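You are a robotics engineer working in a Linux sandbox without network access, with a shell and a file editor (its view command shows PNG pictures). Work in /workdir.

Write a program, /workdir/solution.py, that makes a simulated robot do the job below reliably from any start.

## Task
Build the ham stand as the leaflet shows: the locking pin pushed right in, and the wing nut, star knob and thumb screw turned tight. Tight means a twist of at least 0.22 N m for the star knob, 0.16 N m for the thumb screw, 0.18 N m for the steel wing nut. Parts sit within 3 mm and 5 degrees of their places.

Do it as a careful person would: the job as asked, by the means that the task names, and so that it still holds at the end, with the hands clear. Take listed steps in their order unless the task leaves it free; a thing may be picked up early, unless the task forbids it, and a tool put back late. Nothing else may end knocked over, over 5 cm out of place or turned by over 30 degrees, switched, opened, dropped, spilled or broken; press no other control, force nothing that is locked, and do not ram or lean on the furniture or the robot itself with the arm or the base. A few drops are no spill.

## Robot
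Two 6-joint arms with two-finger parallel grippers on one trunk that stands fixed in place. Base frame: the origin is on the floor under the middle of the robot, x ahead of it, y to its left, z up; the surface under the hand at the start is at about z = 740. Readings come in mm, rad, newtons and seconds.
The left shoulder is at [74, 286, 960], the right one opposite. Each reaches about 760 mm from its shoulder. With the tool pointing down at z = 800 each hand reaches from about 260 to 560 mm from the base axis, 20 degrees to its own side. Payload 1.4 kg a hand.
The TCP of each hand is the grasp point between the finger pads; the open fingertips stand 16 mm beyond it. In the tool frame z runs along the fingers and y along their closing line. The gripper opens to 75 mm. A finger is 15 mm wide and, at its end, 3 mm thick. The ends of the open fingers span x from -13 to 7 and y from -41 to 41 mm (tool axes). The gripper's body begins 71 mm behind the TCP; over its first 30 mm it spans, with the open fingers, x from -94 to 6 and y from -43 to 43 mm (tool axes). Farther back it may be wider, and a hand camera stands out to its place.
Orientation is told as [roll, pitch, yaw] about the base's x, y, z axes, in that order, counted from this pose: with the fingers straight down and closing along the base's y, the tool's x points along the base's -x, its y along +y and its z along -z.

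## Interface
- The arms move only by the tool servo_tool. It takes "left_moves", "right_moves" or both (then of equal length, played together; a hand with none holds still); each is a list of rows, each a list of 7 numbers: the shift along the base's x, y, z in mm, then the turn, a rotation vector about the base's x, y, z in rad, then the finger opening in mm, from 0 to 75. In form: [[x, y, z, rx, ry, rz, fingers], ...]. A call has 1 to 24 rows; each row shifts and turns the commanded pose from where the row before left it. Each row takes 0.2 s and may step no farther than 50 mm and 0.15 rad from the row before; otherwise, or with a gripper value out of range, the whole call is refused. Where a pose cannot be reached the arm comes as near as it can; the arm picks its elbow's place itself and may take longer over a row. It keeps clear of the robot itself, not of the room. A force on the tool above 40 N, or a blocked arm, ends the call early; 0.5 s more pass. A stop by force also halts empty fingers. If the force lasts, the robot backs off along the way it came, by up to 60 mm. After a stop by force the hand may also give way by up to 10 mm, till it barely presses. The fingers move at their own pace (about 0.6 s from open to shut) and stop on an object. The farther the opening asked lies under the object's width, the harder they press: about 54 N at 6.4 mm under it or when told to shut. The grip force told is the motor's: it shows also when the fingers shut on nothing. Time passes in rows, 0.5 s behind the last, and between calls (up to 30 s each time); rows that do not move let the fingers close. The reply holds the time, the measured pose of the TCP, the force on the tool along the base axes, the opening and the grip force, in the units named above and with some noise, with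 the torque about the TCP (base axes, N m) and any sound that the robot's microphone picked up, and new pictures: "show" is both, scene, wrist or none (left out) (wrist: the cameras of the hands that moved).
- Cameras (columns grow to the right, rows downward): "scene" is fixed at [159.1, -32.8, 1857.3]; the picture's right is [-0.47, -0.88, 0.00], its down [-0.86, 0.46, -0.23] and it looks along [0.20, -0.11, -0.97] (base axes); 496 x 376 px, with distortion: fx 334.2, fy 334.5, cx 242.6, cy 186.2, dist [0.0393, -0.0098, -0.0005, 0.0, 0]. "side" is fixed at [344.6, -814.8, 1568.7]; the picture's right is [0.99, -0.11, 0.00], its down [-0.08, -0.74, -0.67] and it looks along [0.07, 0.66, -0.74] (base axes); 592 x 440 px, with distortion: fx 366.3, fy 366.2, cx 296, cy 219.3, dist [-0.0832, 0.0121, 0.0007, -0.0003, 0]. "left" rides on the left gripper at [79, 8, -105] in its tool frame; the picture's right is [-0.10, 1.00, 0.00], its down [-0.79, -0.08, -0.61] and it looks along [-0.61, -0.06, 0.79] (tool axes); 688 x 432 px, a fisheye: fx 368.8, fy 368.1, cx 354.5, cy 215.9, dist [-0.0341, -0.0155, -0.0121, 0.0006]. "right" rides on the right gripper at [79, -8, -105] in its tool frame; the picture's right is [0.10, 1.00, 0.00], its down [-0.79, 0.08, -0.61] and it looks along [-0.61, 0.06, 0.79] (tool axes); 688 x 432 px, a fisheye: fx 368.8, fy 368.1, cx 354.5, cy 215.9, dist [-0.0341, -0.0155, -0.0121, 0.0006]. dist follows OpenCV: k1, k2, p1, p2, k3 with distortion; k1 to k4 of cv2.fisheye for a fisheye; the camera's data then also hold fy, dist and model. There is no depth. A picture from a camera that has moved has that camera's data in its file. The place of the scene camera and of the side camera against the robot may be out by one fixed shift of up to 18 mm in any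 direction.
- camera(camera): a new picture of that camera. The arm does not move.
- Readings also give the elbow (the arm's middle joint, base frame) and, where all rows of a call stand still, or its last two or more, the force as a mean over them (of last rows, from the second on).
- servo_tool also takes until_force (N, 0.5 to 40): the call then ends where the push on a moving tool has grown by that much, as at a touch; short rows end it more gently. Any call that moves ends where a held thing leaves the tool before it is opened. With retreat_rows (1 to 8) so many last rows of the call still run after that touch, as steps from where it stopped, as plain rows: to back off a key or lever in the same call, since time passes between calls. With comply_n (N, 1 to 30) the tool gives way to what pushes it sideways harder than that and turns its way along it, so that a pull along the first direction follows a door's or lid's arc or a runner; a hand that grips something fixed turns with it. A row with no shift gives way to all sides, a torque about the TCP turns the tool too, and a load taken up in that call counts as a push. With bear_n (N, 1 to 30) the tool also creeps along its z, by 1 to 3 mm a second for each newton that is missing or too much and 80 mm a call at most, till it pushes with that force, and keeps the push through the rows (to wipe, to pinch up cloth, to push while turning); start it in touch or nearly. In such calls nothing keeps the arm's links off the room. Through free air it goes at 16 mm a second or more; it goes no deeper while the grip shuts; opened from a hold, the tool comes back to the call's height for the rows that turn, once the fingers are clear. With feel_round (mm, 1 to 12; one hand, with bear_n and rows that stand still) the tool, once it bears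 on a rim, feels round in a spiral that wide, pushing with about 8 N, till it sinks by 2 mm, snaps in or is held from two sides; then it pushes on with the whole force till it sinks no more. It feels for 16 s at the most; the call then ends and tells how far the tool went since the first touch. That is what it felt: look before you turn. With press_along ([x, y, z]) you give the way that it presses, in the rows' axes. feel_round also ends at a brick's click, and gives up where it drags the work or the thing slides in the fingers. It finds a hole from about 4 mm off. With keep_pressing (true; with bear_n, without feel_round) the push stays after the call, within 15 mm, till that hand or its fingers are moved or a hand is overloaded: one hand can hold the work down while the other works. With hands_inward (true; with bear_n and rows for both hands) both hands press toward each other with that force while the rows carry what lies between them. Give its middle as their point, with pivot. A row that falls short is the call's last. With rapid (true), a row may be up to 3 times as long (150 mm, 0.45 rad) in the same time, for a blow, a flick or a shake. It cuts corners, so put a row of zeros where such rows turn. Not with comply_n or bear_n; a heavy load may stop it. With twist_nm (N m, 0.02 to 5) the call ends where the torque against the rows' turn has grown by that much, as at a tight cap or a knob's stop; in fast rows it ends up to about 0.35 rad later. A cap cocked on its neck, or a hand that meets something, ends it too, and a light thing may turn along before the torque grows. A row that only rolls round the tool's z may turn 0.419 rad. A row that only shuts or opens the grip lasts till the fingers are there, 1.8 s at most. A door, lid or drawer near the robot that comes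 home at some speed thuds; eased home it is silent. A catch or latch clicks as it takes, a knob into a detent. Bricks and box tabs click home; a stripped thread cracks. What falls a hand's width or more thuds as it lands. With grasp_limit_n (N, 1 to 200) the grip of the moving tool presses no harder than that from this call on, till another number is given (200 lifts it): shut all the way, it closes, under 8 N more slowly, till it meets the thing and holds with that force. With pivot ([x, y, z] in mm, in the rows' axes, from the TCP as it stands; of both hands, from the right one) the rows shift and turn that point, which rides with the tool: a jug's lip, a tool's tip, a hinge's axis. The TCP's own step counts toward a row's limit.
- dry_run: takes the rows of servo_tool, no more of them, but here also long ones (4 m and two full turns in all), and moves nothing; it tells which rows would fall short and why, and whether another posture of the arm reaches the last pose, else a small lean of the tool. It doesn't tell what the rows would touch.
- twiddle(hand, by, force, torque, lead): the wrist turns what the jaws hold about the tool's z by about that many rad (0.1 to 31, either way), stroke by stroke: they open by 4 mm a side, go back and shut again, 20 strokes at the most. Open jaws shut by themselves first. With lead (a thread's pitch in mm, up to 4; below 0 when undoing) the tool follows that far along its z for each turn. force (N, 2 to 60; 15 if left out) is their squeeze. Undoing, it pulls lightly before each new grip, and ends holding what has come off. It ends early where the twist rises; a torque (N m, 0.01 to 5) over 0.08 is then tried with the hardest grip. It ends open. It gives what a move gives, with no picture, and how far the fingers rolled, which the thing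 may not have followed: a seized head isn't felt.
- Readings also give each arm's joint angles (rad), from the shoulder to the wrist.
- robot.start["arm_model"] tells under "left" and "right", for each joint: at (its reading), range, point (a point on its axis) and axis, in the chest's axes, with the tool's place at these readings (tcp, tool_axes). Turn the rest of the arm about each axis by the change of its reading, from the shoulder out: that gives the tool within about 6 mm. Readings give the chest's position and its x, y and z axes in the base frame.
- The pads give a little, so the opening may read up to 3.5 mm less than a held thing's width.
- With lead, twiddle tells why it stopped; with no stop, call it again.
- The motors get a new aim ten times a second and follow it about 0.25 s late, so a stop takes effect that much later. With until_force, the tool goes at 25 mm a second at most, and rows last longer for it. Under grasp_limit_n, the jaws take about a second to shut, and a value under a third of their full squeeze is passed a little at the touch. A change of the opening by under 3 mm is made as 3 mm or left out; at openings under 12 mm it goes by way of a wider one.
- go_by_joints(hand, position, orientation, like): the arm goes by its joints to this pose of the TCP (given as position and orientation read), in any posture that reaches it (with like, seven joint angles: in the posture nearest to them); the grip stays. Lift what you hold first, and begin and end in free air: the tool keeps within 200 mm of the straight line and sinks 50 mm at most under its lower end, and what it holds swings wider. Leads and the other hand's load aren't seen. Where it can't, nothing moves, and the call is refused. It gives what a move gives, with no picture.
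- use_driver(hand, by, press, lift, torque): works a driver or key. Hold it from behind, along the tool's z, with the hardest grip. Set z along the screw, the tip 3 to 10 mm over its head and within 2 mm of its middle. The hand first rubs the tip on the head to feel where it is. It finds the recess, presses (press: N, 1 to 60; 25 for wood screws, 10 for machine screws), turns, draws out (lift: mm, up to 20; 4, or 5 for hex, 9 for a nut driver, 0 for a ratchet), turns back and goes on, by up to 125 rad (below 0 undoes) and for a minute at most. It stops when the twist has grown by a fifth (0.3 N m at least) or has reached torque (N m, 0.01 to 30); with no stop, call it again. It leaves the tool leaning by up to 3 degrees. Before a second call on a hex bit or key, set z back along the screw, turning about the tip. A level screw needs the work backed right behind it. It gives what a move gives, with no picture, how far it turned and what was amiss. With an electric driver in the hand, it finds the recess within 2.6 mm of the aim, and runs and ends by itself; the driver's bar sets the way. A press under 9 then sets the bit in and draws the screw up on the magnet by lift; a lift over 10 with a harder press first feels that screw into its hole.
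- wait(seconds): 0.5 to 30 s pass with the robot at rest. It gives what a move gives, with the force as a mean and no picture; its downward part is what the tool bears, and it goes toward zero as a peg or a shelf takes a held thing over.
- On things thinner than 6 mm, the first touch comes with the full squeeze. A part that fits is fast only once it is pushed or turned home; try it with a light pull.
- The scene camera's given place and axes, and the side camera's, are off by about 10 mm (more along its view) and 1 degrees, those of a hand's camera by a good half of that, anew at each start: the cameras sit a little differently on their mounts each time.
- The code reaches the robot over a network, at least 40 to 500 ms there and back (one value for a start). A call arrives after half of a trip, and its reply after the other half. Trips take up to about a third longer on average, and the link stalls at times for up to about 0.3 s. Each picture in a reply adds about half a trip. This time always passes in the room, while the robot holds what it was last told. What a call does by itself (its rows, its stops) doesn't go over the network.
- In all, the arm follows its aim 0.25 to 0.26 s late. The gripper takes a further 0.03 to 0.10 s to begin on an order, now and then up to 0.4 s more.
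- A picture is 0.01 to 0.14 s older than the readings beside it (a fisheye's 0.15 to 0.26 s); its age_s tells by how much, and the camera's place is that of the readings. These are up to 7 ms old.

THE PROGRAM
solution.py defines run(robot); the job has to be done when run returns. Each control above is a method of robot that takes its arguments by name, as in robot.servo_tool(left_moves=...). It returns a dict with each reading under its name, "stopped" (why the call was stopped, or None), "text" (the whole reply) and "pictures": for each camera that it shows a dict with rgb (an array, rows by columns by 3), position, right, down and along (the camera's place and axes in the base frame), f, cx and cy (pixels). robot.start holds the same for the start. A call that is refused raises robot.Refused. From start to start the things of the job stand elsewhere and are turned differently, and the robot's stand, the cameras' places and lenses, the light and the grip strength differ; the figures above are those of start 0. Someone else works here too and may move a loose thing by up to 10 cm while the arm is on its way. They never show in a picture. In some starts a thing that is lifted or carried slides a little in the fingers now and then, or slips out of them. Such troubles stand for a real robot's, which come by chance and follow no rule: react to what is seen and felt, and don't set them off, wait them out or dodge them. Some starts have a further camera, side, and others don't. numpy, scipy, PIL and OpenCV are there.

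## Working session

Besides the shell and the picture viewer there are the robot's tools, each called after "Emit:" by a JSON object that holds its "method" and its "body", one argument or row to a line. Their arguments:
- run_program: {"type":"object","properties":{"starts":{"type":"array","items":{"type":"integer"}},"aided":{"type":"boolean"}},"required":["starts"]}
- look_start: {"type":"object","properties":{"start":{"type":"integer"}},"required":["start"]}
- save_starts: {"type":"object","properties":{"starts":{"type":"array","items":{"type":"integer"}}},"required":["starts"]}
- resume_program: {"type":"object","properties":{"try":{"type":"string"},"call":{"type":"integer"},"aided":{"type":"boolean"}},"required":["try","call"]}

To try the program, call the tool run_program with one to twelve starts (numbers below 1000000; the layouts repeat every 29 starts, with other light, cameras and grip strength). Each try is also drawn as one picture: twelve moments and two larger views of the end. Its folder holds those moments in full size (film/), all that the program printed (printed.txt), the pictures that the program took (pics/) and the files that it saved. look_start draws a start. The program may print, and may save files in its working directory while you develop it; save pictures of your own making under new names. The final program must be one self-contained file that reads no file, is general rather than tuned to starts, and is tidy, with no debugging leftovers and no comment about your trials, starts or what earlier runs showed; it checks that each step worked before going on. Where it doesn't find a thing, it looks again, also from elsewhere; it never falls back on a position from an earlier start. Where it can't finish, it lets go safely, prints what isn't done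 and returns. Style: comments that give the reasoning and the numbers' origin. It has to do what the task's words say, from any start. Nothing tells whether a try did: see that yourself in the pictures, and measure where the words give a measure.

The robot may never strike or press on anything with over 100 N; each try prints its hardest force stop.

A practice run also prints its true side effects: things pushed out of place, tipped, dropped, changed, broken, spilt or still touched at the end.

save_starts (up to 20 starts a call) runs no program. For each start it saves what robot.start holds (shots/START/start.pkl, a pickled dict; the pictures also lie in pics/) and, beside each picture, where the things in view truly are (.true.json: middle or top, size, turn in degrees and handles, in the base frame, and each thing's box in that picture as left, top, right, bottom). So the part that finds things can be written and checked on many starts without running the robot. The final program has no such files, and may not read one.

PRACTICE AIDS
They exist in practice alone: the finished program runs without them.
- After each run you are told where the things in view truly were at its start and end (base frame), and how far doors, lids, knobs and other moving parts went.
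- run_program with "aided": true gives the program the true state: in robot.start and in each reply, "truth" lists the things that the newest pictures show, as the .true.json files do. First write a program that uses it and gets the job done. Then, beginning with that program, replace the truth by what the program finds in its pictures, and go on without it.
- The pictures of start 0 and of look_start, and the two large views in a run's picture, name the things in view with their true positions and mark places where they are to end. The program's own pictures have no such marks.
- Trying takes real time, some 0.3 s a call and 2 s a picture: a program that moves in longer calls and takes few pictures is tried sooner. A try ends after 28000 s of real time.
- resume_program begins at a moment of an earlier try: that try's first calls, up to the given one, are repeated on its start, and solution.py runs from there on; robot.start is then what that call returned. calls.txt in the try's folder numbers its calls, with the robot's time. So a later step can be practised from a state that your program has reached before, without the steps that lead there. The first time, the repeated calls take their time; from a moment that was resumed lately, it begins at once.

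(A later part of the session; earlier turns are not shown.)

```bash
cd /workdir; cat src/c_vision.py src/d_belief.py
```

```text
# ------------------------------------------------------------------ pictures

class View:
    """A hand camera's picture with its fisheye lens. The camera's frame is right, down, along."""

    def __init__(self, picture):
        self.rgb = np.asarray(picture["rgb"])
        self.size = np.array(self.rgb.shape[1::-1])
        self.focal = np.array([picture["f"], picture["fy"]])
        self.centre = np.array([picture["cx"], picture["cy"]])
        self.dist = np.asarray(picture["dist"], float)
        axes = np.column_stack([picture[name] for name in ("right", "down", "along")])
        self.told = pose(picture["position"], Rotation.from_matrix(axes).as_matrix())
        # In logarithms a shadow shifts the first channel only, and a colour
        # cast adds a constant; the 12 keeps the grain of dark parts small.
        r, g, b = np.moveaxis(np.log(self.rgb.astype(np.float32) + 12), 2, 0)
        self.channels = cv2.GaussianBlur(np.dstack([(r + g + b) / 3, r - g, g - b]), (0, 0), 0.6)

    def project(self, points):
        x, y, z = np.moveaxis(points, -1, 0)
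        k, radius = self.dist, np.hypot(x, y) + 1e-9
        angle = np.arctan2(radius, z)
        a2 = np.minimum(angle, 1.15) ** 2
        scale = angle * (1 + a2 * (k[0] + a2 * (k[1] + a2 * (k[2] + a2 * k[3])))) / radius
        return np.stack([x * scale, y * scale], axis=-1) * self.focal + self.centre

    def inside(self, pixels, margin=4):
        # The lens's circle ends about 355 px from the middle.
        return (((pixels > margin) & (pixels < self.size - 1 - margin)).all(axis=-1)
                & (np.linalg.norm(pixels - self.centre, axis=-1) < 345))


def sample(image, pixels):
    pixels = pixels.astype(np.float32)
    return cv2.remap(image, pixels[..., 0], pixels[..., 1], cv2.INTER_LINEAR,
                     borderMode=cv2.BORDER_REPLICATE)


class Edges:
    """A model's visible edges in one view, and the picture's contrast across them."""

    STEP = 0.5  # px between samples across an edge

    def __init__(self, view, model, seen, others, reach):
        eye = inv(seen)[:3, 3]
        index = model.outline(eye)
        points = apply(seen, model.points[index])
        keep = view.inside(view.project(points))
        for other, other_seen, grow in others:
            back = inv(other_seen)
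            keep[keep] = ~other.hides(back[:3, 3], apply(back, points[keep]), grow)
        self.index, points = index[keep], points[keep]
        self.view, self.points = view, model.points[self.index]
        self.pixels = view.project(points)
        along = view.project(points + 0.1 * model.tangents[self.index] @ seen[:3, :3].T) - self.pixels
        # A point stands for as many pixels of edge as it covers, up to the
        # 5 px over which its contrast is averaged.
        self.weight = np.minimum(10 * np.linalg.norm(along, axis=1) * model.length[self.index], 5) / 5
        along = unit(along)
        self.normals = along @ [[0, 1], [-1, 0]]
        self.offsets = np.arange(-reach - 2, reach + 2.1, self.STEP)
        self.contrast = np.zeros((len(points), len(self.offsets)), np.float32)
        if len(points):
            line = self.pixels[:, None] + self.offsets[:, None] * self.normals[:, None]
            colour = sum(sample(view.channels, line + s * along[:, None]) for s in (-2, -1, 0, 1, 2)) / 5
            step = (colour[:, 4:] - colour[:, :-4]) * np.float32([1, 2.5, 1.5])
            self.contrast[:, 2:-2] = np.linalg.norm(step, axis=2)

    def shift(self, seen):
        """How far each point moves across its edge when the model is seen at this pose."""
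        return ((self.view.project(apply(seen, self.points)) - self.pixels) * self.normals).sum(axis=1)


def peaks(contrast, offsets):
    """Offsets and strengths (0 to 1) of the contrast's maxima along each line."""
    a, b, c = contrast[:, :-2], contrast[:, 1:-1], contrast[:, 2:]
    top = (b > a) & (b >= c)
    place = offsets[1:-1] + Edges.STEP * 0.5 * (a - c) / np.minimum(a - 2 * b + c, -1e-6) * top
    # Grain and wood figure give steps of about 0.05; true edges mostly over 0.15.
    return place, np.where(top, b ** 2 / (b ** 2 + 0.12 ** 2), 0)


def search(slopes, place, strength, weight, mean, reach, rng):
    """The state, in units of its prior, that lays the most points on edges."""
    grid = np.arange(-reach, reach + 0.1, 0.5)
    hits = np.zeros((len(place), len(grid)), np.float32)
    rows, columns = np.nonzero(strength)
    cells = np.round((place[rows, columns] + reach) * 2).astype(int).clip(0, len(grid) - 1)
    hits[rows, cells] = strength[rows, columns]
    hits[:, [0, -1]] = 0
    some = rng.permutation(len(place))[:250]
    hits, slopes, weight = hits[some], slopes[some], weight[some] * len(place) / len(some)
    states, spread = mean[None], 1.0
    for width in np.geomspace(max(reach / 8, 1), 0.8, 5):
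        field = hits
        for k in range(1, int(4 * width) + 1):
            near = cv2.dilate(hits, np.ones((1, 2 * k + 1), np.uint8))
            field = np.maximum(field, near * np.float32(np.exp(-0.5 * (k / 2 / width) ** 2)))
        steps = rng.standard_normal((800, len(mean))) * spread
        if len(states) > 1:
            # Stay within a few widths in the picture, but roam where the picture says little.
            values, axes = np.linalg.eigh(slopes.T @ slopes / len(slopes))
            steps = steps * np.minimum(1, 1.2 * width / spread / np.sqrt(values.clip(1e-9))) @ axes.T
        states = np.vstack([states, states[rng.integers(len(states), size=len(steps))] + steps])
        cells = (np.float32(2 * states) @ np.float32(slopes.T) + (2 * reach + 0.5)).clip(0, len(grid) - 1).astype(np.int32)
        score = field.ravel()[cells + np.arange(len(slopes), dtype=np.int32) * len(grid)] @ weight - 1.0 * ((states - mean) ** 2).sum(axis=1)
        states, spread = states[np.argsort(-score)[:25]], spread * 0.7
    return states[0]


class Fit:
    """Fits a model's pose in one view to the edges, starting from a guess.

    prior is the covariance of the guess, as a twist in the model's frame;
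    others lists what may hide the model, as (model, pose in the camera, margin).
    """

    def __init__(self, view, model, guess, prior, others):
        root = np.linalg.cholesky(prior)
        state, rng = np.zeros(6), np.random.default_rng(0)
        self.twist, self.covariance, self.seen = np.zeros(6), prior, guess
        self.count = self.score = self.support = self.evidence = self.surprise = 0.0
        # The search reaches three times as far as the guess is unsure.
        edges = Edges(view, model, guess, others, 0)
        if edges.weight.sum() < 3:
            return
        spread = 10 * np.percentile(np.linalg.norm([edges.shift(guess @ from_twist(0.1 * axis)) for axis in root.T], axis=0), 75)
        reaches = [reach for reach in (min(round(3 * spread), 45), 10) if 6 < reach <= 3 * spread + 1]
        for stage, reach in enumerate(reaches + [5, 4]):
            edges = Edges(view, model, guess @ from_twist(root @ state), others, reach)
            if edges.weight.sum() < 3:
                return
            slopes = np.column_stack([100 * edges.shift(guess @ from_twist(root @ (state + 0.01 * axis)))
                                      for axis in np.eye(6)])
            place, strength = peaks(edges.contrast, edges.offsets)
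            step = np.zeros(6)
            if stage < max(len(reaches), 1) and spread > 1:
                step = search(slopes, place, strength, edges.weight, -state, reach, rng)
            for width in (1.5, 1.2, 1.0, 0.8, 0.7, 0.6, 0.6, 0.6):
                miss = place - (slopes @ step)[:, None]
                chance = strength * np.exp(-0.5 * (miss / width) ** 2)
                total = chance.sum(axis=1)
                miss = (chance * miss).sum(axis=1) / (total + 1e-9)
                # Neighbouring points share their errors, so each counts as 1 px of noise.
                trust = edges.weight * total ** 2 / (total + 0.1) / np.maximum(total, 0.5)
                information = slopes.T @ (slopes * trust[:, None]) + np.eye(6)
                step = step + np.linalg.solve(information, slopes.T @ (trust * miss) - state - step)
            state = state + step
        self.twist, self.covariance = root @ state, root @ np.linalg.inv(information) @ root.T
        self.seen, self.surprise = guess @ from_twist(self.twist), float(state @ state)
        self.count, self.score = float(edges.weight.sum()), float(edges.weight @ chance.max(axis=1))
        self.support = self.score / self.count
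        # A wrong pose still finds edges under about a third of its points.
        self.evidence = self.score - 0.35 * self.count - 0.5 * self.surprise


# ------------------------------------------------------------------ what is believed
# The arms' errors, the cameras' mounts and the poses of all things share one
# Kalman filter, so that a picture of one thing also corrects the rest.

class Belief:
    def __init__(self):
        self.covariance, self.members = np.zeros((0, 0)), []

    def join(self, member, sigma):
        start = len(self.covariance)
        self.covariance = block_diag(self.covariance, np.diag(np.square(sigma)))
        self.members.append(member)
        return slice(start, len(self.covariance))

    def predict(self, slopes):
        return slopes @ self.covariance @ slopes.T

    def learn(self, slopes, prior, mean, covariance):
        """A quantity that depends on the state went from (0, prior) to (mean, covariance)."""
        gain = np.linalg.solve(prior, slopes @ self.covariance).T
        self.covariance -= gain @ (prior - covariance) @ gain.T
        self.covariance = (self.covariance + self.covariance.T) / 2
        for member in self.members:
            member.correct((gain @ mean)[member.slot])

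    def fade(self, slot, keep, noise):
        """Scales some errors by keep and adds noise (a covariance) to them."""
        self.covariance[slot] *= np.reshape(keep, (-1, 1))
        self.covariance[:, slot] *= keep
        self.covariance[slot, slot] += noise


class Frame:
    """An uncertain pose, given in its parent's frame (None: the base frame)."""

    def __init__(self, belief, parent, local, sigma):
        self.belief, self.parent, self.local = belief, parent, local
        self.slot = belief.join(self, sigma)

    @property
    def pose(self):
        return self.parent.pose @ self.local if self.parent else self.local

    def slopes(self):
        """How the state's errors move this frame, as a twist in its own axes."""
        out = np.zeros((6, len(self.belief.covariance)))
        out[:, self.slot] = np.eye(6)
        return out + adjoint(inv(self.local)) @ self.parent.slopes() if self.parent else out

    def slopes_in(self, other):
        return self.slopes() - adjoint(inv(self.pose) @ other.pose) @ other.slopes()

    def correct(self, step):
        self.local = self.local @ from_twist(step)

    def blur(self, sigma, about=None, keep=1.0):
        """Makes the pose less sure, by a spread that is given in the frame about."""
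        root = np.diag(sigma) if about is None else adjoint(inv(self.pose) @ about) * sigma
        self.belief.fade(self.slot, keep, root @ root.T)

    def put(self, parent, where, sigma, about=None):
        """Forgets the old pose; where is given in the base frame."""
        self.parent, self.local = parent, inv(parent.pose) @ where if parent else where
        self.blur(sigma, about, keep=0.0)


class Thing(Frame):
    def __init__(self, table, kind):
        super().__init__(table.belief, table, np.eye(4), np.ones(6))
        self.table, self.kind, self.model = table, kind, kind.model

    @property
    def middle(self):
        return apply(self.pose, self.model.middle)

    @property
    def doubt(self):
        """By how many mm it may be off on its parent."""
        lever = np.diag([1, 1, 1] + [self.model.radius] * 3) @ adjoint(pose(-self.model.middle))
        return np.sqrt(np.trace(lever @ self.belief.covariance[self.slot, self.slot] @ lever.T))

    def lay(self, where, shift, turn):
        """It lies on the table, so its height is known; a small thing may lie askew, a big one can't."""
        tilt = min(40 / self.model.radius ** 2, 0.06)
        self.put(self.table, where, [shift, shift, 0.5, tilt, tilt, turn], pose(apply(where, self.model.middle)))
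```

```bash
cd /workdir; cat src/e_arm.py src/f_bench.py
```

```text
# ------------------------------------------------------------------ the arms
# Link lengths and joint ranges are those of robot.start["arm_model"]. The
# third of the seven joint readings never moves and is left out.

LOWER = np.array([-2.583, -1.535, 0.035, -1.535, 0.035, -2.059])
UPPER = np.array([3.019, 2.059, 3.054, 1.535, 3.106, 2.059])
TOOL_DOWN = np.diag([-1.0, 1.0, -1.0])
UPPER_ARM, FOREARM, FOREARM_BEND = 264.0, np.hypot(245, 60), np.arctan2(60, 245)
WRIST_DROP, WRIST_IN_TOOL = 74.0, np.array([-44, 0, -166.3])
OPEN = 75.0


def about_axis(axis, angle):
    return Rotation.from_rotvec(np.reshape(angle, (-1, 1)) * axis).as_matrix().reshape(*np.shape(angle), 3, 3)


def forward(side, joints):
    """Tool poses, and the shoulder, elbow, two wrist points and wrist motor, for any stack of joint angles."""
    q1, q2, q3, q4, q5, q6 = np.moveaxis(joints, -1, 0)
    yaw, fore, hand = -side * q1, q2 + q3 - np.pi / 2 - FOREARM_BEND, q2 + q3 + q4 - np.pi
    out = np.cumsum([20 + 0 * q1, UPPER_ARM * np.sin(q2), FOREARM * np.cos(fore),
                     -WRIST_DROP * np.sin(hand), 72 * np.cos(hand)], axis=0)
    up = np.cumsum([960 + 0 * q1, UPPER_ARM * np.cos(q2), -FOREARM * np.sin(fore),
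                    -WRIST_DROP * np.cos(hand), -72 * np.sin(hand)], axis=0)
    points = np.moveaxis(np.stack([60 + out * np.cos(yaw), 300 * side + out * np.sin(yaw), up], axis=-1), 0, -2)
    tools = np.zeros((*np.shape(q1), 4, 4))
    tools[..., :3, :3] = (about_axis(Z, yaw) @ about_axis(Y, hand) @ about_axis(X, side * (q5 - np.pi / 2))
                          @ about_axis(Z, side * q6) @ TOOL_DOWN)
    tools[..., :3, 3] = points[..., 3, :] - tools[..., :3, :3] @ WRIST_IN_TOOL
    tools[..., 3, 3] = 1
    return tools, points


def inverse(side, tools):
    """Joint angles for any stack of tool poses, and their room to the nearest limit (below 0: out of reach)."""
    wrist = tools[..., :3, 3] + tools[..., :3, :3] @ WRIST_IN_TOOL - (60, 300 * side, 960)
    yaw = np.arctan2(wrist[..., 1], wrist[..., 0])
    cos, sin = np.cos(yaw)[..., None], np.sin(yaw)[..., None]
    x, y, z = np.moveaxis(tools[..., :3, :3] @ TOOL_DOWN, -2, 0)
    x, y = cos * x + sin * y, cos * y - sin * x
    hand = np.arctan2(x[..., 2], z[..., 2])
    out = np.hypot(wrist[..., 0], wrist[..., 1]) - 20 + WRIST_DROP * np.sin(hand)
    up = wrist[..., 2] + WRIST_DROP * np.cos(hand)
    fold = (out ** 2 + up ** 2 - UPPER_ARM ** 2 - FOREARM ** 2) / (2 * UPPER_ARM * FOREARM)
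    elbow = np.arccos(fold.clip(-1, 1))
    q2 = np.arctan2(out, up) - np.arctan2(FOREARM * np.sin(elbow), UPPER_ARM + FOREARM * np.cos(elbow))
    q3 = elbow + FOREARM_BEND
    joints = np.stack([-side * yaw, q2, q3, wrap(hand + np.pi - q2 - q3),
                       np.pi / 2 - side * np.arcsin(y[..., 2].clip(-1, 1)),
                       side * np.arctan2(y[..., 0], y[..., 1])], axis=-1)
    # A nearly straight elbow, a wrist folded by 80 degrees and a wrist over the shoulder count as limits too.
    return joints, np.min([np.minimum(joints - LOWER, UPPER - joints).min(axis=-1), 2 * (0.95 - fold),
                           1.4 - abs(joints[..., 4] - np.pi / 2), wrist[..., 0] / 200 - 0.1], axis=0)


def jacobian(side, joints):
    """The tool's twist in its own axes for a turn of each joint."""
    tools = forward(side, joints + np.vstack([np.zeros(6), 1e-5 * np.eye(6)]))[0]
    change = inv(tools[0]) @ tools[1:] / 1e-5
    return np.vstack([change[:, :3, 3].T, change[:, 2, 1], change[:, 0, 2], change[:, 1, 0]])


def gravity(side, joints):
    """Torque of the arm's weight on each joint in N m, from rough link masses."""
    tools, points = forward(side, joints + np.vstack([np.zeros(6), 1e-5 * np.eye(6)]))
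    energy = points[..., 2] @ [0, 1.25, 0.7, 0.6, 0] + 0.7 * apply(tools, [(-40, 0, -90)])[:, 0, 2]
    return -9.81e-3 * (energy[1:] - energy[0]) / 1e-5


def tool_pose(place, yaw=0.0, pitch=0.0):
    """The fingers point down, then lean forward by pitch; then all turns about the vertical."""
    return pose(place, rot(yaw * Z) @ rot(-pitch * Y) @ TOOL_DOWN)


class Friction:
    """How far each motor trails its command: an offset from load and drift, and friction either way.

    A small Kalman filter per joint learns the offset and the friction's scale.
    """

    # From slow test moves, in rad: the lag at no load and per N m, and its scatter from move to move.
    IDLE = np.array([6.5, 4, 4, 11, 11, 11]) / 1000
    PER_LOAD = np.array([0, 2.3, 2.8, 6, 12, 0]) / 1000
    SCATTER = np.array([2, 1.8, 2.8, 3.3, 2.2, 2]) / 1000

    def __init__(self, side):
        self.side = side
        self.state, self.doubt = np.tile([0.0, 1.0], (6, 1)), np.tile(np.diag([0.005, 0.2]) ** 2, (6, 1, 1))

    def slopes(self, motors, way):
        return np.column_stack([np.ones(6), way * (self.IDLE + self.PER_LOAD * abs(gravity(self.side, motors)))])

    def lag(self, motors, way=np.zeros(6)):
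        """How far the command must lead motors that go this way (-1, 1; 0 leaves them at ease)."""
        return (self.slopes(motors, way) * self.state).sum(axis=1)

    def blur(self, amount):
        self.doubt += (self.SCATTER[:, None, None] * np.diag([1, 0]) + np.diag([0, 0.02])) ** 2 * amount

    def learn(self, motors, way, lag):
        slopes = self.slopes(motors, way)
        spread = np.einsum("jab,jb->ja", self.doubt, slopes)
        gain = spread * (abs(way) / ((slopes * spread).sum(axis=1) + self.SCATTER ** 2))[:, None]
        self.state += gain * (lag - self.lag(motors, way)).clip(-0.03, 0.03)[:, None]
        self.doubt -= gain[:, :, None] * spread[:, None]


class Arm:
    """One arm, steered by the true angles of its links.

    A link stands off its motor by a zero error, by the gear's play and by
    sag; these are learnt from pictures. A motor stands off its command by
    friction; that is learnt from the readings.
    """

    # Half the play in rad, from slow test moves.
    PLAY = np.array([3.1, 1.5, 0.5, 2.2, 5.2, 8.5]) / 1000
    # N m per rad, from pressing on the table.
    STIFFNESS = np.array([80, 80, 80, 10, 10, 10])
    # What the model leaves unexplained; it changes as a joint moves.
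    WOBBLE = np.array([1.5, 1.5, 2, 3, 4, 4]) / 1000

    def __init__(self, robot, belief, name):
        self.robot, self.belief, self.name = robot, belief, name
        self.side = side = 1 if name == "left" else -1
        self.errors = np.concatenate([np.zeros(6), self.PLAY, np.zeros(12)])
        self.slot = belief.join(self, np.concatenate([
            [0.03] * 6, 0.4 * self.PLAY + 0.0005, [1e-6, 0.001, 0.002, 0.01, 0.01, 1e-6], self.WOBBLE]))
        # The camera's place as told; its true mount is off by some mm, most along its view.
        along = unit(np.array([-0.6094, -0.0599 * side, 0.7906]))
        down = unit(np.cross(along, [-0.0978 * side, 0.9952, 0]))
        self.told_mount = pose((79, 7.85 * side, -104.85), np.column_stack([np.cross(down, along), down, along]))
        self.camera = Frame(belief, self, self.told_mount, [3.5, 3.5, 7, 0.008, 0.008, 0.008])
        self.slack = np.zeros(6)        # where each link is within its play, -1 to 1
        self.friction = Friction(side)
        self.adrift = np.zeros(6, bool)  # joints whose command is unknown since a stop
        self.held, self.grip, self.order = None, None, OPEN
        self.motors = self.command = self.read_motors(robot.start)
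        self.read(robot.start)

    # -- where it is

    def read_motors(self, reply):
        axes = Rotation.from_euler("xyz", reply[self.name + "_orientation"]).as_matrix() @ TOOL_DOWN
        by_pose = inverse(self.side, pose(reply[self.name + "_position"], axes))[0]
        # Both kinds of reading carry some 0.5 mrad of noise.
        return (by_pose + np.delete(reply[self.name + "_joint angles"], 2)) / 2

    def read(self, reply):
        self.opening, self.squeeze = reply[self.name + "_opening"], reply[self.name + "_gripper_force"]
        self.force = np.array(reply[self.name + "_ft_force"])
        self.track(self.read_motors(reply))

    def track(self, motors):
        """Takes up a move of the motors: the play first, then the links follow."""
        step, self.motors = motors - self.motors, motors
        self.slack = (self.slack - step / self.errors[6:12].clip(0.0005)).clip(-1, 1)
        self.shake(np.exp(-abs(step) / 0.4 - np.minimum(abs(step) / 0.03, 0.2)))

    def shake(self, keep=np.zeros(6), spread=1):
        wobble = slice(self.slot.stop - 6, self.slot.stop)
        self.belief.fade(wobble, keep, np.diag((spread * self.WOBBLE) ** 2 * (1 - keep ** 2)))
        self.errors[-6:] *= keep

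    def features(self, motors, slack):
        return np.hstack([np.eye(6), np.diag(slack), np.diag(gravity(self.side, motors)), np.eye(6)])

    @property
    def joints(self):
        return self.motors + self.features(self.motors, self.slack) @ self.errors

    @property
    def pose(self):
        return forward(self.side, self.joints)[0]

    def slopes(self):
        out = np.zeros((6, len(self.belief.covariance)))
        out[:, self.slot] = jacobian(self.side, self.joints) @ self.features(self.motors, self.slack)
        return out

    def correct(self, step):
        self.errors += step

    def solve(self, tools):
        """Link angles for tool poses, and the room that they leave the motors."""
        joints, room = inverse(self.side, tools)
        motors = joints - self.errors[:6]
        return joints, np.minimum(room, np.minimum(motors - LOWER, UPPER - motors).min(axis=-1))

    # -- moving it

    def send(self, commands, opening=None, **options):
        """Plays motor commands, a row each unless the step is too long. Returns why it stopped, if it did."""
        self.order = self.order if opening is None else opening
        steps = [self.command]
        for command in commands:
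            command = command.clip(LOWER + 0.003, UPPER - 0.003)
            distance, angle = apart(*forward(self.side, np.array([steps[-1], command]))[0])
            count = int(max(distance / 42, angle / 0.125, abs(command - steps[-1]).max() / 0.125)) + 1
            steps += list(np.linspace(steps[-1], command, count + 1)[1:])
        for first in range(0, len(steps) - 1, 24):
            part = np.array(steps[first:first + 25])
            tools = forward(self.side, part)[0]
            rows = [[*(b[:3, 3] - a[:3, 3]), *rotvec(b[:3, :3] @ a[:3, :3].T), self.order]
                    for a, b in zip(tools, tools[1:])]
            reply = self.robot.servo_tool(**{self.name + "_moves": np.array(rows).tolist()}, **options)
            stopped = reply["stopped"] or next((name for name in reply if "out of reach" in name), None)
            if not stopped:
                for command in part[1:-1]:  # the way the motors took decides where the play lies
                    low, high = (command - self.friction.lag(command, way) for way in (1, -1))
                    if ((self.motors < low - 0.02) | (self.motors > high + 0.02)).any():
                        self.track(self.motors.clip(low - 0.02, high + 0.02))
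            self.read(reply)
            self.command, self.reply = part[-1], reply
            if stopped:
                # The command is now a pose from the moment of the stop; the arm comes to rest near it.
                self.read(self.robot.wait(seconds=0.5))
                self.command, self.adrift = self.motors, np.ones(6, bool)
                return stopped
        return None

    def commands(self, path):
        """Motor commands that take the links through these angles, and the way each motor goes last."""
        out, way, here = [], np.zeros(6), self.joints
        motors, slack = self.motors, self.slack
        for joints in path:
            moving = abs(joints - here) > 0.0003
            turn = np.where(moving, np.sign(joints - here), way)
            slack = np.where(moving, -turn, slack)
            if (turn != way).any() and not out:  # take up the friction first, so that all joints start together
                out.append(motors + self.friction.lag(motors, turn))
            way, here = turn, np.where(moving, joints, here)
            motors = np.where(moving, joints - self.features(motors, slack) @ self.errors, motors)
            motors = np.where(moving, joints - self.features(motors, slack) @ self.errors, motors)
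            out.append(motors + self.friction.lag(motors, way))
        return out, way, motors

    def levers(self, point):
        """How a point of the tool moves, along the base's axes, for a turn of each joint."""
        return self.pose[:3, :3] @ (adjoint(pose(-np.asarray(point, float))) @ jacobian(self.side, self.joints))[:3]

    def strain(self, force, point=(0, 0, 16)):
        """How far the command must lead the motors for a point of the tool to press with a force."""
        return force @ self.levers(point) / 1000 / self.STIFFNESS

    def follow(self, path, opening=None, free=True, lead=0.0, **options):
        """Moves along link angles. In free air the lag that remains is friction, and is learnt."""
        start = self.motors
        commands, way, _ = self.commands(path)
        commands = [command + lead for command in commands]
        stopped = self.send(commands + commands[-1:], opening, **options)
        self.friction.blur(0.15 + 8 * norm(self.motors - start))
        if free and not stopped:
            found = self.adrift & (way * (self.motors - start) > 0.004)
            self.command = np.where(found, self.motors + self.friction.lag(self.motors, way), self.command)
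            self.friction.learn(self.motors, way * ~self.adrift, self.command - self.motors)
            self.adrift = self.adrift & ~found
        return stopped

    def relax(self, opening=None, rows=1, **options):
        """Sets the command where the motors are, so that they neither press nor creep."""
        ease = np.where(self.adrift, self.command, self.motors + self.friction.lag(self.motors))
        return self.send([ease] * rows, opening, **options)

    def clasp(self, opening, **options):
        """Works the fingers with the arm at rest."""
        self.send([self.command] * 2, opening, **options)

    def through(self, tools):
        """Link angles through some tool poses, which must all be in reach."""
        joints, room = self.solve(np.array(tools))
        if room.min() < min(-0.01, self.solve(self.pose)[1] - 0.01):
            raise Trouble(f"the {self.name} arm does not reach")
        return joints

    def line(self, goal, step=8.0):
        """Link angles along the straight line to a tool pose."""
        start = self.pose
        distance, angle = apart(start, goal)
        count = int(max(distance / step, angle * 150 / step)) + 1
        return self.through([between(start, goal, k / count) for k in range(1, count + 1)])

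    def settle(self, goal, within=0.7, point=(0, 0, 0), loose=None):
        """Brings a point of the tool within so many mm of its place at a pose near by; along loose it may miss thrice that.

        Each joint that moves stops a little at random, so only as few of them move as it takes.
        """
        weights = np.diag([1, 1, 1, 35, 35, 35.0])
        if loose is not None:
            loose = goal[:3, :3].T @ loose
            weights[:3, :3] -= 2 / 3 * np.outer(loose, loose)
        weights = weights @ adjoint(pose(-np.asarray(point, float)))
        subsets = np.array(list(itertools.product((0, 1), repeat=6))[1:])
        for _ in range(8):
            miss = weights @ to_twist(inv(self.pose) @ goal)
            if norm(miss) < within:
                break
            slopes = weights @ jacobian(self.side, self.joints)
            steps = np.linalg.pinv(slopes * subsets[:, None]) @ miss
            scatter = (slopes ** 2).sum(axis=0) * Friction.SCATTER ** 2
            left = ((steps @ slopes.T - miss) ** 2).sum(axis=1) + subsets @ scatter
            path = np.linspace(self.joints, self.joints + steps[left.argmin()], int(norm(miss) / 8) + 2)[1:]
            if left.min() > 0.75 * miss @ miss or self.follow(path):
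                break

    def wiggle(self, goal, way, radius, point):
        """Goes slowly to a pose while a point of the tool circles about the way, so that what meets a rim slips into its hole.

        Shoulder and elbow take no part in the circles: going to and fro under their load, they would sink.
        """
        start, shares = self.pose, np.linspace(0, 1, 23)[1:]
        radii = radius * np.minimum(1, np.minimum(4 * shares, 8 * (1 - shares)))
        circles = about_axis(way, 18 * shares + np.random.uniform(0, 2 * np.pi)) @ unit(np.cross(way, (1, 2, 3))) * radii[:, None]
        slopes = (np.eye(3) - np.outer(way, way)) @ self.levers(point) * (0.5, 0, 0, 1, 1, 1)
        turns = circles @ np.linalg.solve(slopes @ slopes.T + 30 ** 2 * np.eye(3), slopes) * (0.5, 0, 0, 1, 1, 1)
        self.follow(self.through([between(start, goal, share) for share in shares]) + turns, free=False)

    def look(self):
        self.relax(rows=2, show="wrist")  # the picture is up to 0.26 s older than the readings
        return View(self.reply["pictures"][self.name])


# ------------------------------------------------------------------ the bench

# Balls along an arm: shares of the five points that forward() gives, and radii.
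LINK_SHARES = np.array([[1 - s, s, 0, 0, 0] for s in (0, 0.25, 0.5, 0.75)]
                       + [[0, 1 - s, s, 0, 0] for s in np.linspace(0, 1, 6)] + [[0, 0, 0, 1, 0], [0, 0, 0, 0, 1]])
LINK_RADII = np.array([45, 38, 38, 38, 45, 45, 45, 42, 40, 40, 42, 44])


class Bench:
    """Both arms and the things on the table: seeing them, and moving among them."""

    def __init__(self, robot):
        self.belief, self.things = Belief(), {}
        self.table = Frame(self.belief, None, np.eye(4), np.zeros(6))
        # Until the table is surveyed the hands stay above its tallest part and near the robot.
        self.floor, self.area = TABLE + 190, np.array([[150, -700], [900, 520]])
        self.left, self.right = self.arms = [Arm(robot, self.belief, name) for name in ("left", "right")]
        self.rng = np.random.default_rng(0)
        for arm in self.arms:
            self.find_mount(arm, View(robot.start["pictures"][arm.name]))

    def other(self, arm):
        return self.right if arm is self.left else self.left

    def add(self, kind):
        if kind not in self.things:
            self.things[kind] = Thing(self.table, kind)
        return self.things[kind]

    # -- seeing

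    def find_mount(self, arm, view):
        """The fingers in the picture tell how the camera sits on the hand."""
        seen = inv(arm.camera.local)
        slopes = -adjoint(arm.camera.local) @ arm.camera.slopes_in(arm)
        prior = self.belief.predict(slopes) + np.diag([0.3, 0.1, 0.3, 0.002, 0.002, 0.002]) ** 2
        fit = Fit(view, fingers(round(arm.opening, 1)), seen, prior, [(PALM, seen, 2)])
        if fit.support > 0.5:
            self.belief.learn(slopes, prior, fit.twist, fit.covariance)
        return fit

    def screens(self, arm, things):
        """What may hide some things from a hand's camera."""
        back = inv(arm.camera.pose)
        out = [(model, back @ hand.pose, margin) for hand, margin in ((arm, 0.8), (self.other(arm), 4))
               for model in (fingers(round(2 * hand.opening) / 2), PALM)]
        return out + [(other.model, back @ other.pose, -0.3) for other in self.things.values() if other not in things]

    def fit(self, arm, view, thing, screens=None, turn=np.eye(4)):
        """Fits a thing together with what sits on it at a known place."""
        riders = [other for other in self.things.values() if other.parent is thing and other.doubt < 1.5]
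        model = Group([(thing.model, np.eye(4))] + [(rider.model, rider.local) for rider in riders])
        seen = inv(arm.camera.pose) @ thing.pose @ turn
        slopes = adjoint(inv(turn)) @ thing.slopes_in(arm.camera)
        # No fit is better than the model and the lens: some 0.1 mm and 0.2 % of the distance.
        middle = apply(seen, thing.model.middle)
        sight = seen[:3, :3].T @ middle
        floor = np.diag([0.1] * 3 + [0.1 / thing.model.radius] * 3) ** 2
        floor[:3, :3] += 0.002 ** 2 * np.outer(sight, sight)
        carry = adjoint(pose(thing.model.middle))
        prior = self.belief.predict(slopes) + carry @ floor @ carry.T
        fit = Fit(view, model, seen, prior, screens or self.screens(arm, [thing, *riders]))
        fit.slopes, fit.prior = slopes, prior
        return fit

    def observe(self, arm, view, thing, least=None, screens=None):
        """Corrects the belief by a thing's edges in a new picture; tells whether they were there."""
        fit = self.fit(arm, view, thing, screens)
        # A steel part shows a third of its edges or more, a wooden one half; a wrong pose finds about half as many.
        least = least or (0.36 if thing.kind.colour == "wood" else 0.26)
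        found = fit.count > 8 and fit.support > least and fit.surprise < 40
        if found:
            self.belief.learn(fit.slopes, fit.prior, fit.twist, fit.covariance)
        return found

    def scan(self, arm, view, wanted):
        """Observes the stand as far as it is built, which steadies the view, and then the wanted things."""
        parents, found = [thing.parent for thing in self.things.values()], {}
        stand = [thing for thing in self.things.values() if thing.kind is BOARD or thing in parents]
        for thing in sorted({*stand, *wanted}, key=lambda thing: (thing not in stand, -thing.model.radius)):
            found[thing] = self.observe(arm, view, thing)
            if thing in wanted and not any(found.values()):  # the arm may be farther off than thought
                arm.shake(spread=2)
                found[thing] = self.observe(arm, view, thing)
        return all(found[thing] for thing in wanted)

    # -- keeping clear

    def clearance(self, arm, joints, opening, ignore=(), load=None, others=None):
        """The least gap in mm between the arm and anything else, for a stack of joint angles.

        load is (kind, pose in the tool) of a thing in the hand; others are the other arm's angles, if not its present ones.
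        """
        tools, points = forward(arm.side, joints)
        balls = hand_balls(round(opening))
        if load:
            balls = np.vstack([balls, np.pad(apply(load[1], load[0].skin), ((0, 0), (0, 1)))])
        links = LINK_SHARES @ points
        centres = np.concatenate([apply(tools, balls[:, :3]), links[:, 4:]], axis=1)
        radii = np.r_[balls[:, 3], LINK_RADII[4:] + 8]
        x, y, z = np.moveaxis(centres, -1, 0)
        # The controller keeps the hand off the robot's stand, going by the motors' angles. Dry runs
        # show what it avoids: the slab under the shoulders, the arms' feet and the pole.
        palm = apply(forward(arm.side, joints - arm.errors[:6])[0] - tools, [(0, 0, -90)])
        u, v, w = np.moveaxis(centres + palm, -1, 0)
        gaps = np.min([z - self.floor, self.area[1, 1] - 15 - y,  # the table, and the wall on its left
                       np.maximum(u - 169, w - 862), np.maximum(np.hypot(u - 60, abs(v) - 300) - 68, w - 1000),
                       np.maximum(u - 40, abs(v) - 90)], axis=0)
        obstacles = [(thing.model, thing.pose) for thing in self.things.values() if thing not in ignore and thing is not arm.held]
        other = self.other(arm)
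        if other not in ignore:
            tool, points = forward(other.side, other.joints if others is None else others)
            obstacles.append((hand_body(round(other.opening) if others is None else 60), tool))
            spans = cdist(centres.reshape(-1, 3), LINK_SHARES @ points) - LINK_RADII - 10
            gaps = np.minimum(gaps, spans.min(axis=1).reshape(gaps.shape))
        low, high = centres.min(axis=(0, 1)) - 70, centres.max(axis=(0, 1)) + 70
        exact = np.full(len(tools), np.inf)
        for model, where in obstacles:
            middle = apply(where, model.middle)
            if (middle > low - model.radius).all() and (middle < high + model.radius).all():
                near = (x - middle[0]) ** 2 + (y - middle[1]) ** 2 + (z - middle[2]) ** 2 < (model.radius + 30 + radii) ** 2
                if near.any():
                    gap = model.gap(apply(inv(where), centres[near]))
                    gaps[near] = np.minimum(gaps[near], gap)
                    # An edge can slip between the balls, so close calls are checked against the fingers' faces.
                    for k in np.unique(np.nonzero(near)[0][gap < 7]):
                        if (gaps[k] > radii).all():
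                            edges = apply(inv(tools[k]) @ where, model.points)
                            edges = edges[(abs(edges - (-30, 0, -18)) < (45, opening / 2 + 30, 42)).all(axis=1)]
                            exact[k] = fingers(round(opening)).distance(edges).min(initial=exact[k])
        # The hand must also miss its own arm, up to the middle of the forearm.
        some = np.flatnonzero(radii[:len(balls)] > 18).tolist() + list(range(0, len(balls), 12))
        own = np.linalg.norm(centres[:, some, None] - links[:, None, :8], axis=-1) - radii[some, None] - LINK_RADII[:8]
        return np.min([(gaps - radii).min(axis=1), exact - 1, own.min(axis=(1, 2)) + 10], axis=0)

    def route(self, arm, goal, opening):
        """Corners of a path in joint space that keeps 20 mm off, as far as its ends allow."""
        start = arm.joints
        load = (arm.held.kind, arm.held.local) if arm.held else None
        ends = self.clearance(arm, np.array([start, goal]), opening, load=load)
        lever = np.array([450, 450, 400, 250, 180, 100])

        def length(a, b):
            return np.linalg.norm((a - b) * lever, axis=-1)

        def free(a, b):
            joints = np.linspace(a, b, int(length(a, b) / 15) + 2)[1:]
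            wanted = np.minimum(margin, np.minimum(ends[0] + margin / 130 * length(joints, start),
                                                   ends[1] + margin / 130 * length(joints, goal)) - 1.5)
            return all((self.clearance(arm, joints[k::3], opening, load=load) >= wanted[k::3]).all()
                       for k in range(min(3, len(joints))))

        trees, margin = [[[start]], [[goal]]], 20  # each node is the path from its root
        path = [start, goal] if free(start, goal) else None
        for attempt in range(400):
            if path:
                break
            margin = np.interp(attempt, (60, 250), (20, 6))
            if attempt % 2:  # ways out of a narrow end lead mostly upward
                tree = trees[attempt // 2 % 2]
                tool = forward(arm.side, tree[self.rng.integers(len(tree))][-1])[0]
                aim = arm.solve(shifted(tool, self.rng.normal(50 * Z, 30)) @ pose(turn=self.rng.normal(0, 0.12, 3)))[0]
            else:            # and so do ways round: shoulder back, elbow open
                aim = start + self.rng.uniform(-0.1, 1.1) * (goal - start)
                aim += min(0.3 + attempt / 40, 2) * self.rng.normal([0, -0.25, -0.05, 0, 0, 0], 0.25)
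                aim[1:4] -= 0 if attempt % 4 else (0.05, 0.15, -0.1)
            again, room = arm.solve(forward(arm.side, aim)[0])
            if room < 0.04 or abs(again - aim).max() > 1e-6:
                continue
            joined = []
            for tree in trees:
                for branch in sorted(tree, key=lambda nodes: length(nodes[-1], aim))[:2]:
                    if free(branch[-1], aim):
                        tree.append(branch + [aim])
                        joined.append(tree[-1])
                        break
            if len(joined) == 2:
                path = joined[0] + joined[1][-2::-1]
        if not path:
            raise Trouble(f"the {arm.name} arm finds no free way")
        for k in range(len(path) - 2, 0, -1):
            if free(path[k - 1], path[k + 1]):
                del path[k]
        return path

    def travel(self, arm, goal, opening=None):
        """Goes to link angles by a free way."""
        for _ in range(3):
            corners = self.route(arm, goal, max(arm.opening, opening or 0))
            path = []
            for a, b in zip(corners, corners[1:]):
                # Short first and last steps keep the arm from swinging wide.
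                count = int(abs(b - a).max() / 0.08) + 3
                shares = np.linspace(0, 1, count + 1)[1:]
                path += list(a + (b - a) * (0.15 * shares + 0.85 * shares ** 2 * (3 - 2 * shares))[:, None])
            if not arm.follow(path, opening) and abs(arm.joints - goal).max() < 0.06:
                return
            arm.relax()
        raise Trouble(f"the {arm.name} arm is stopped on its way")
```

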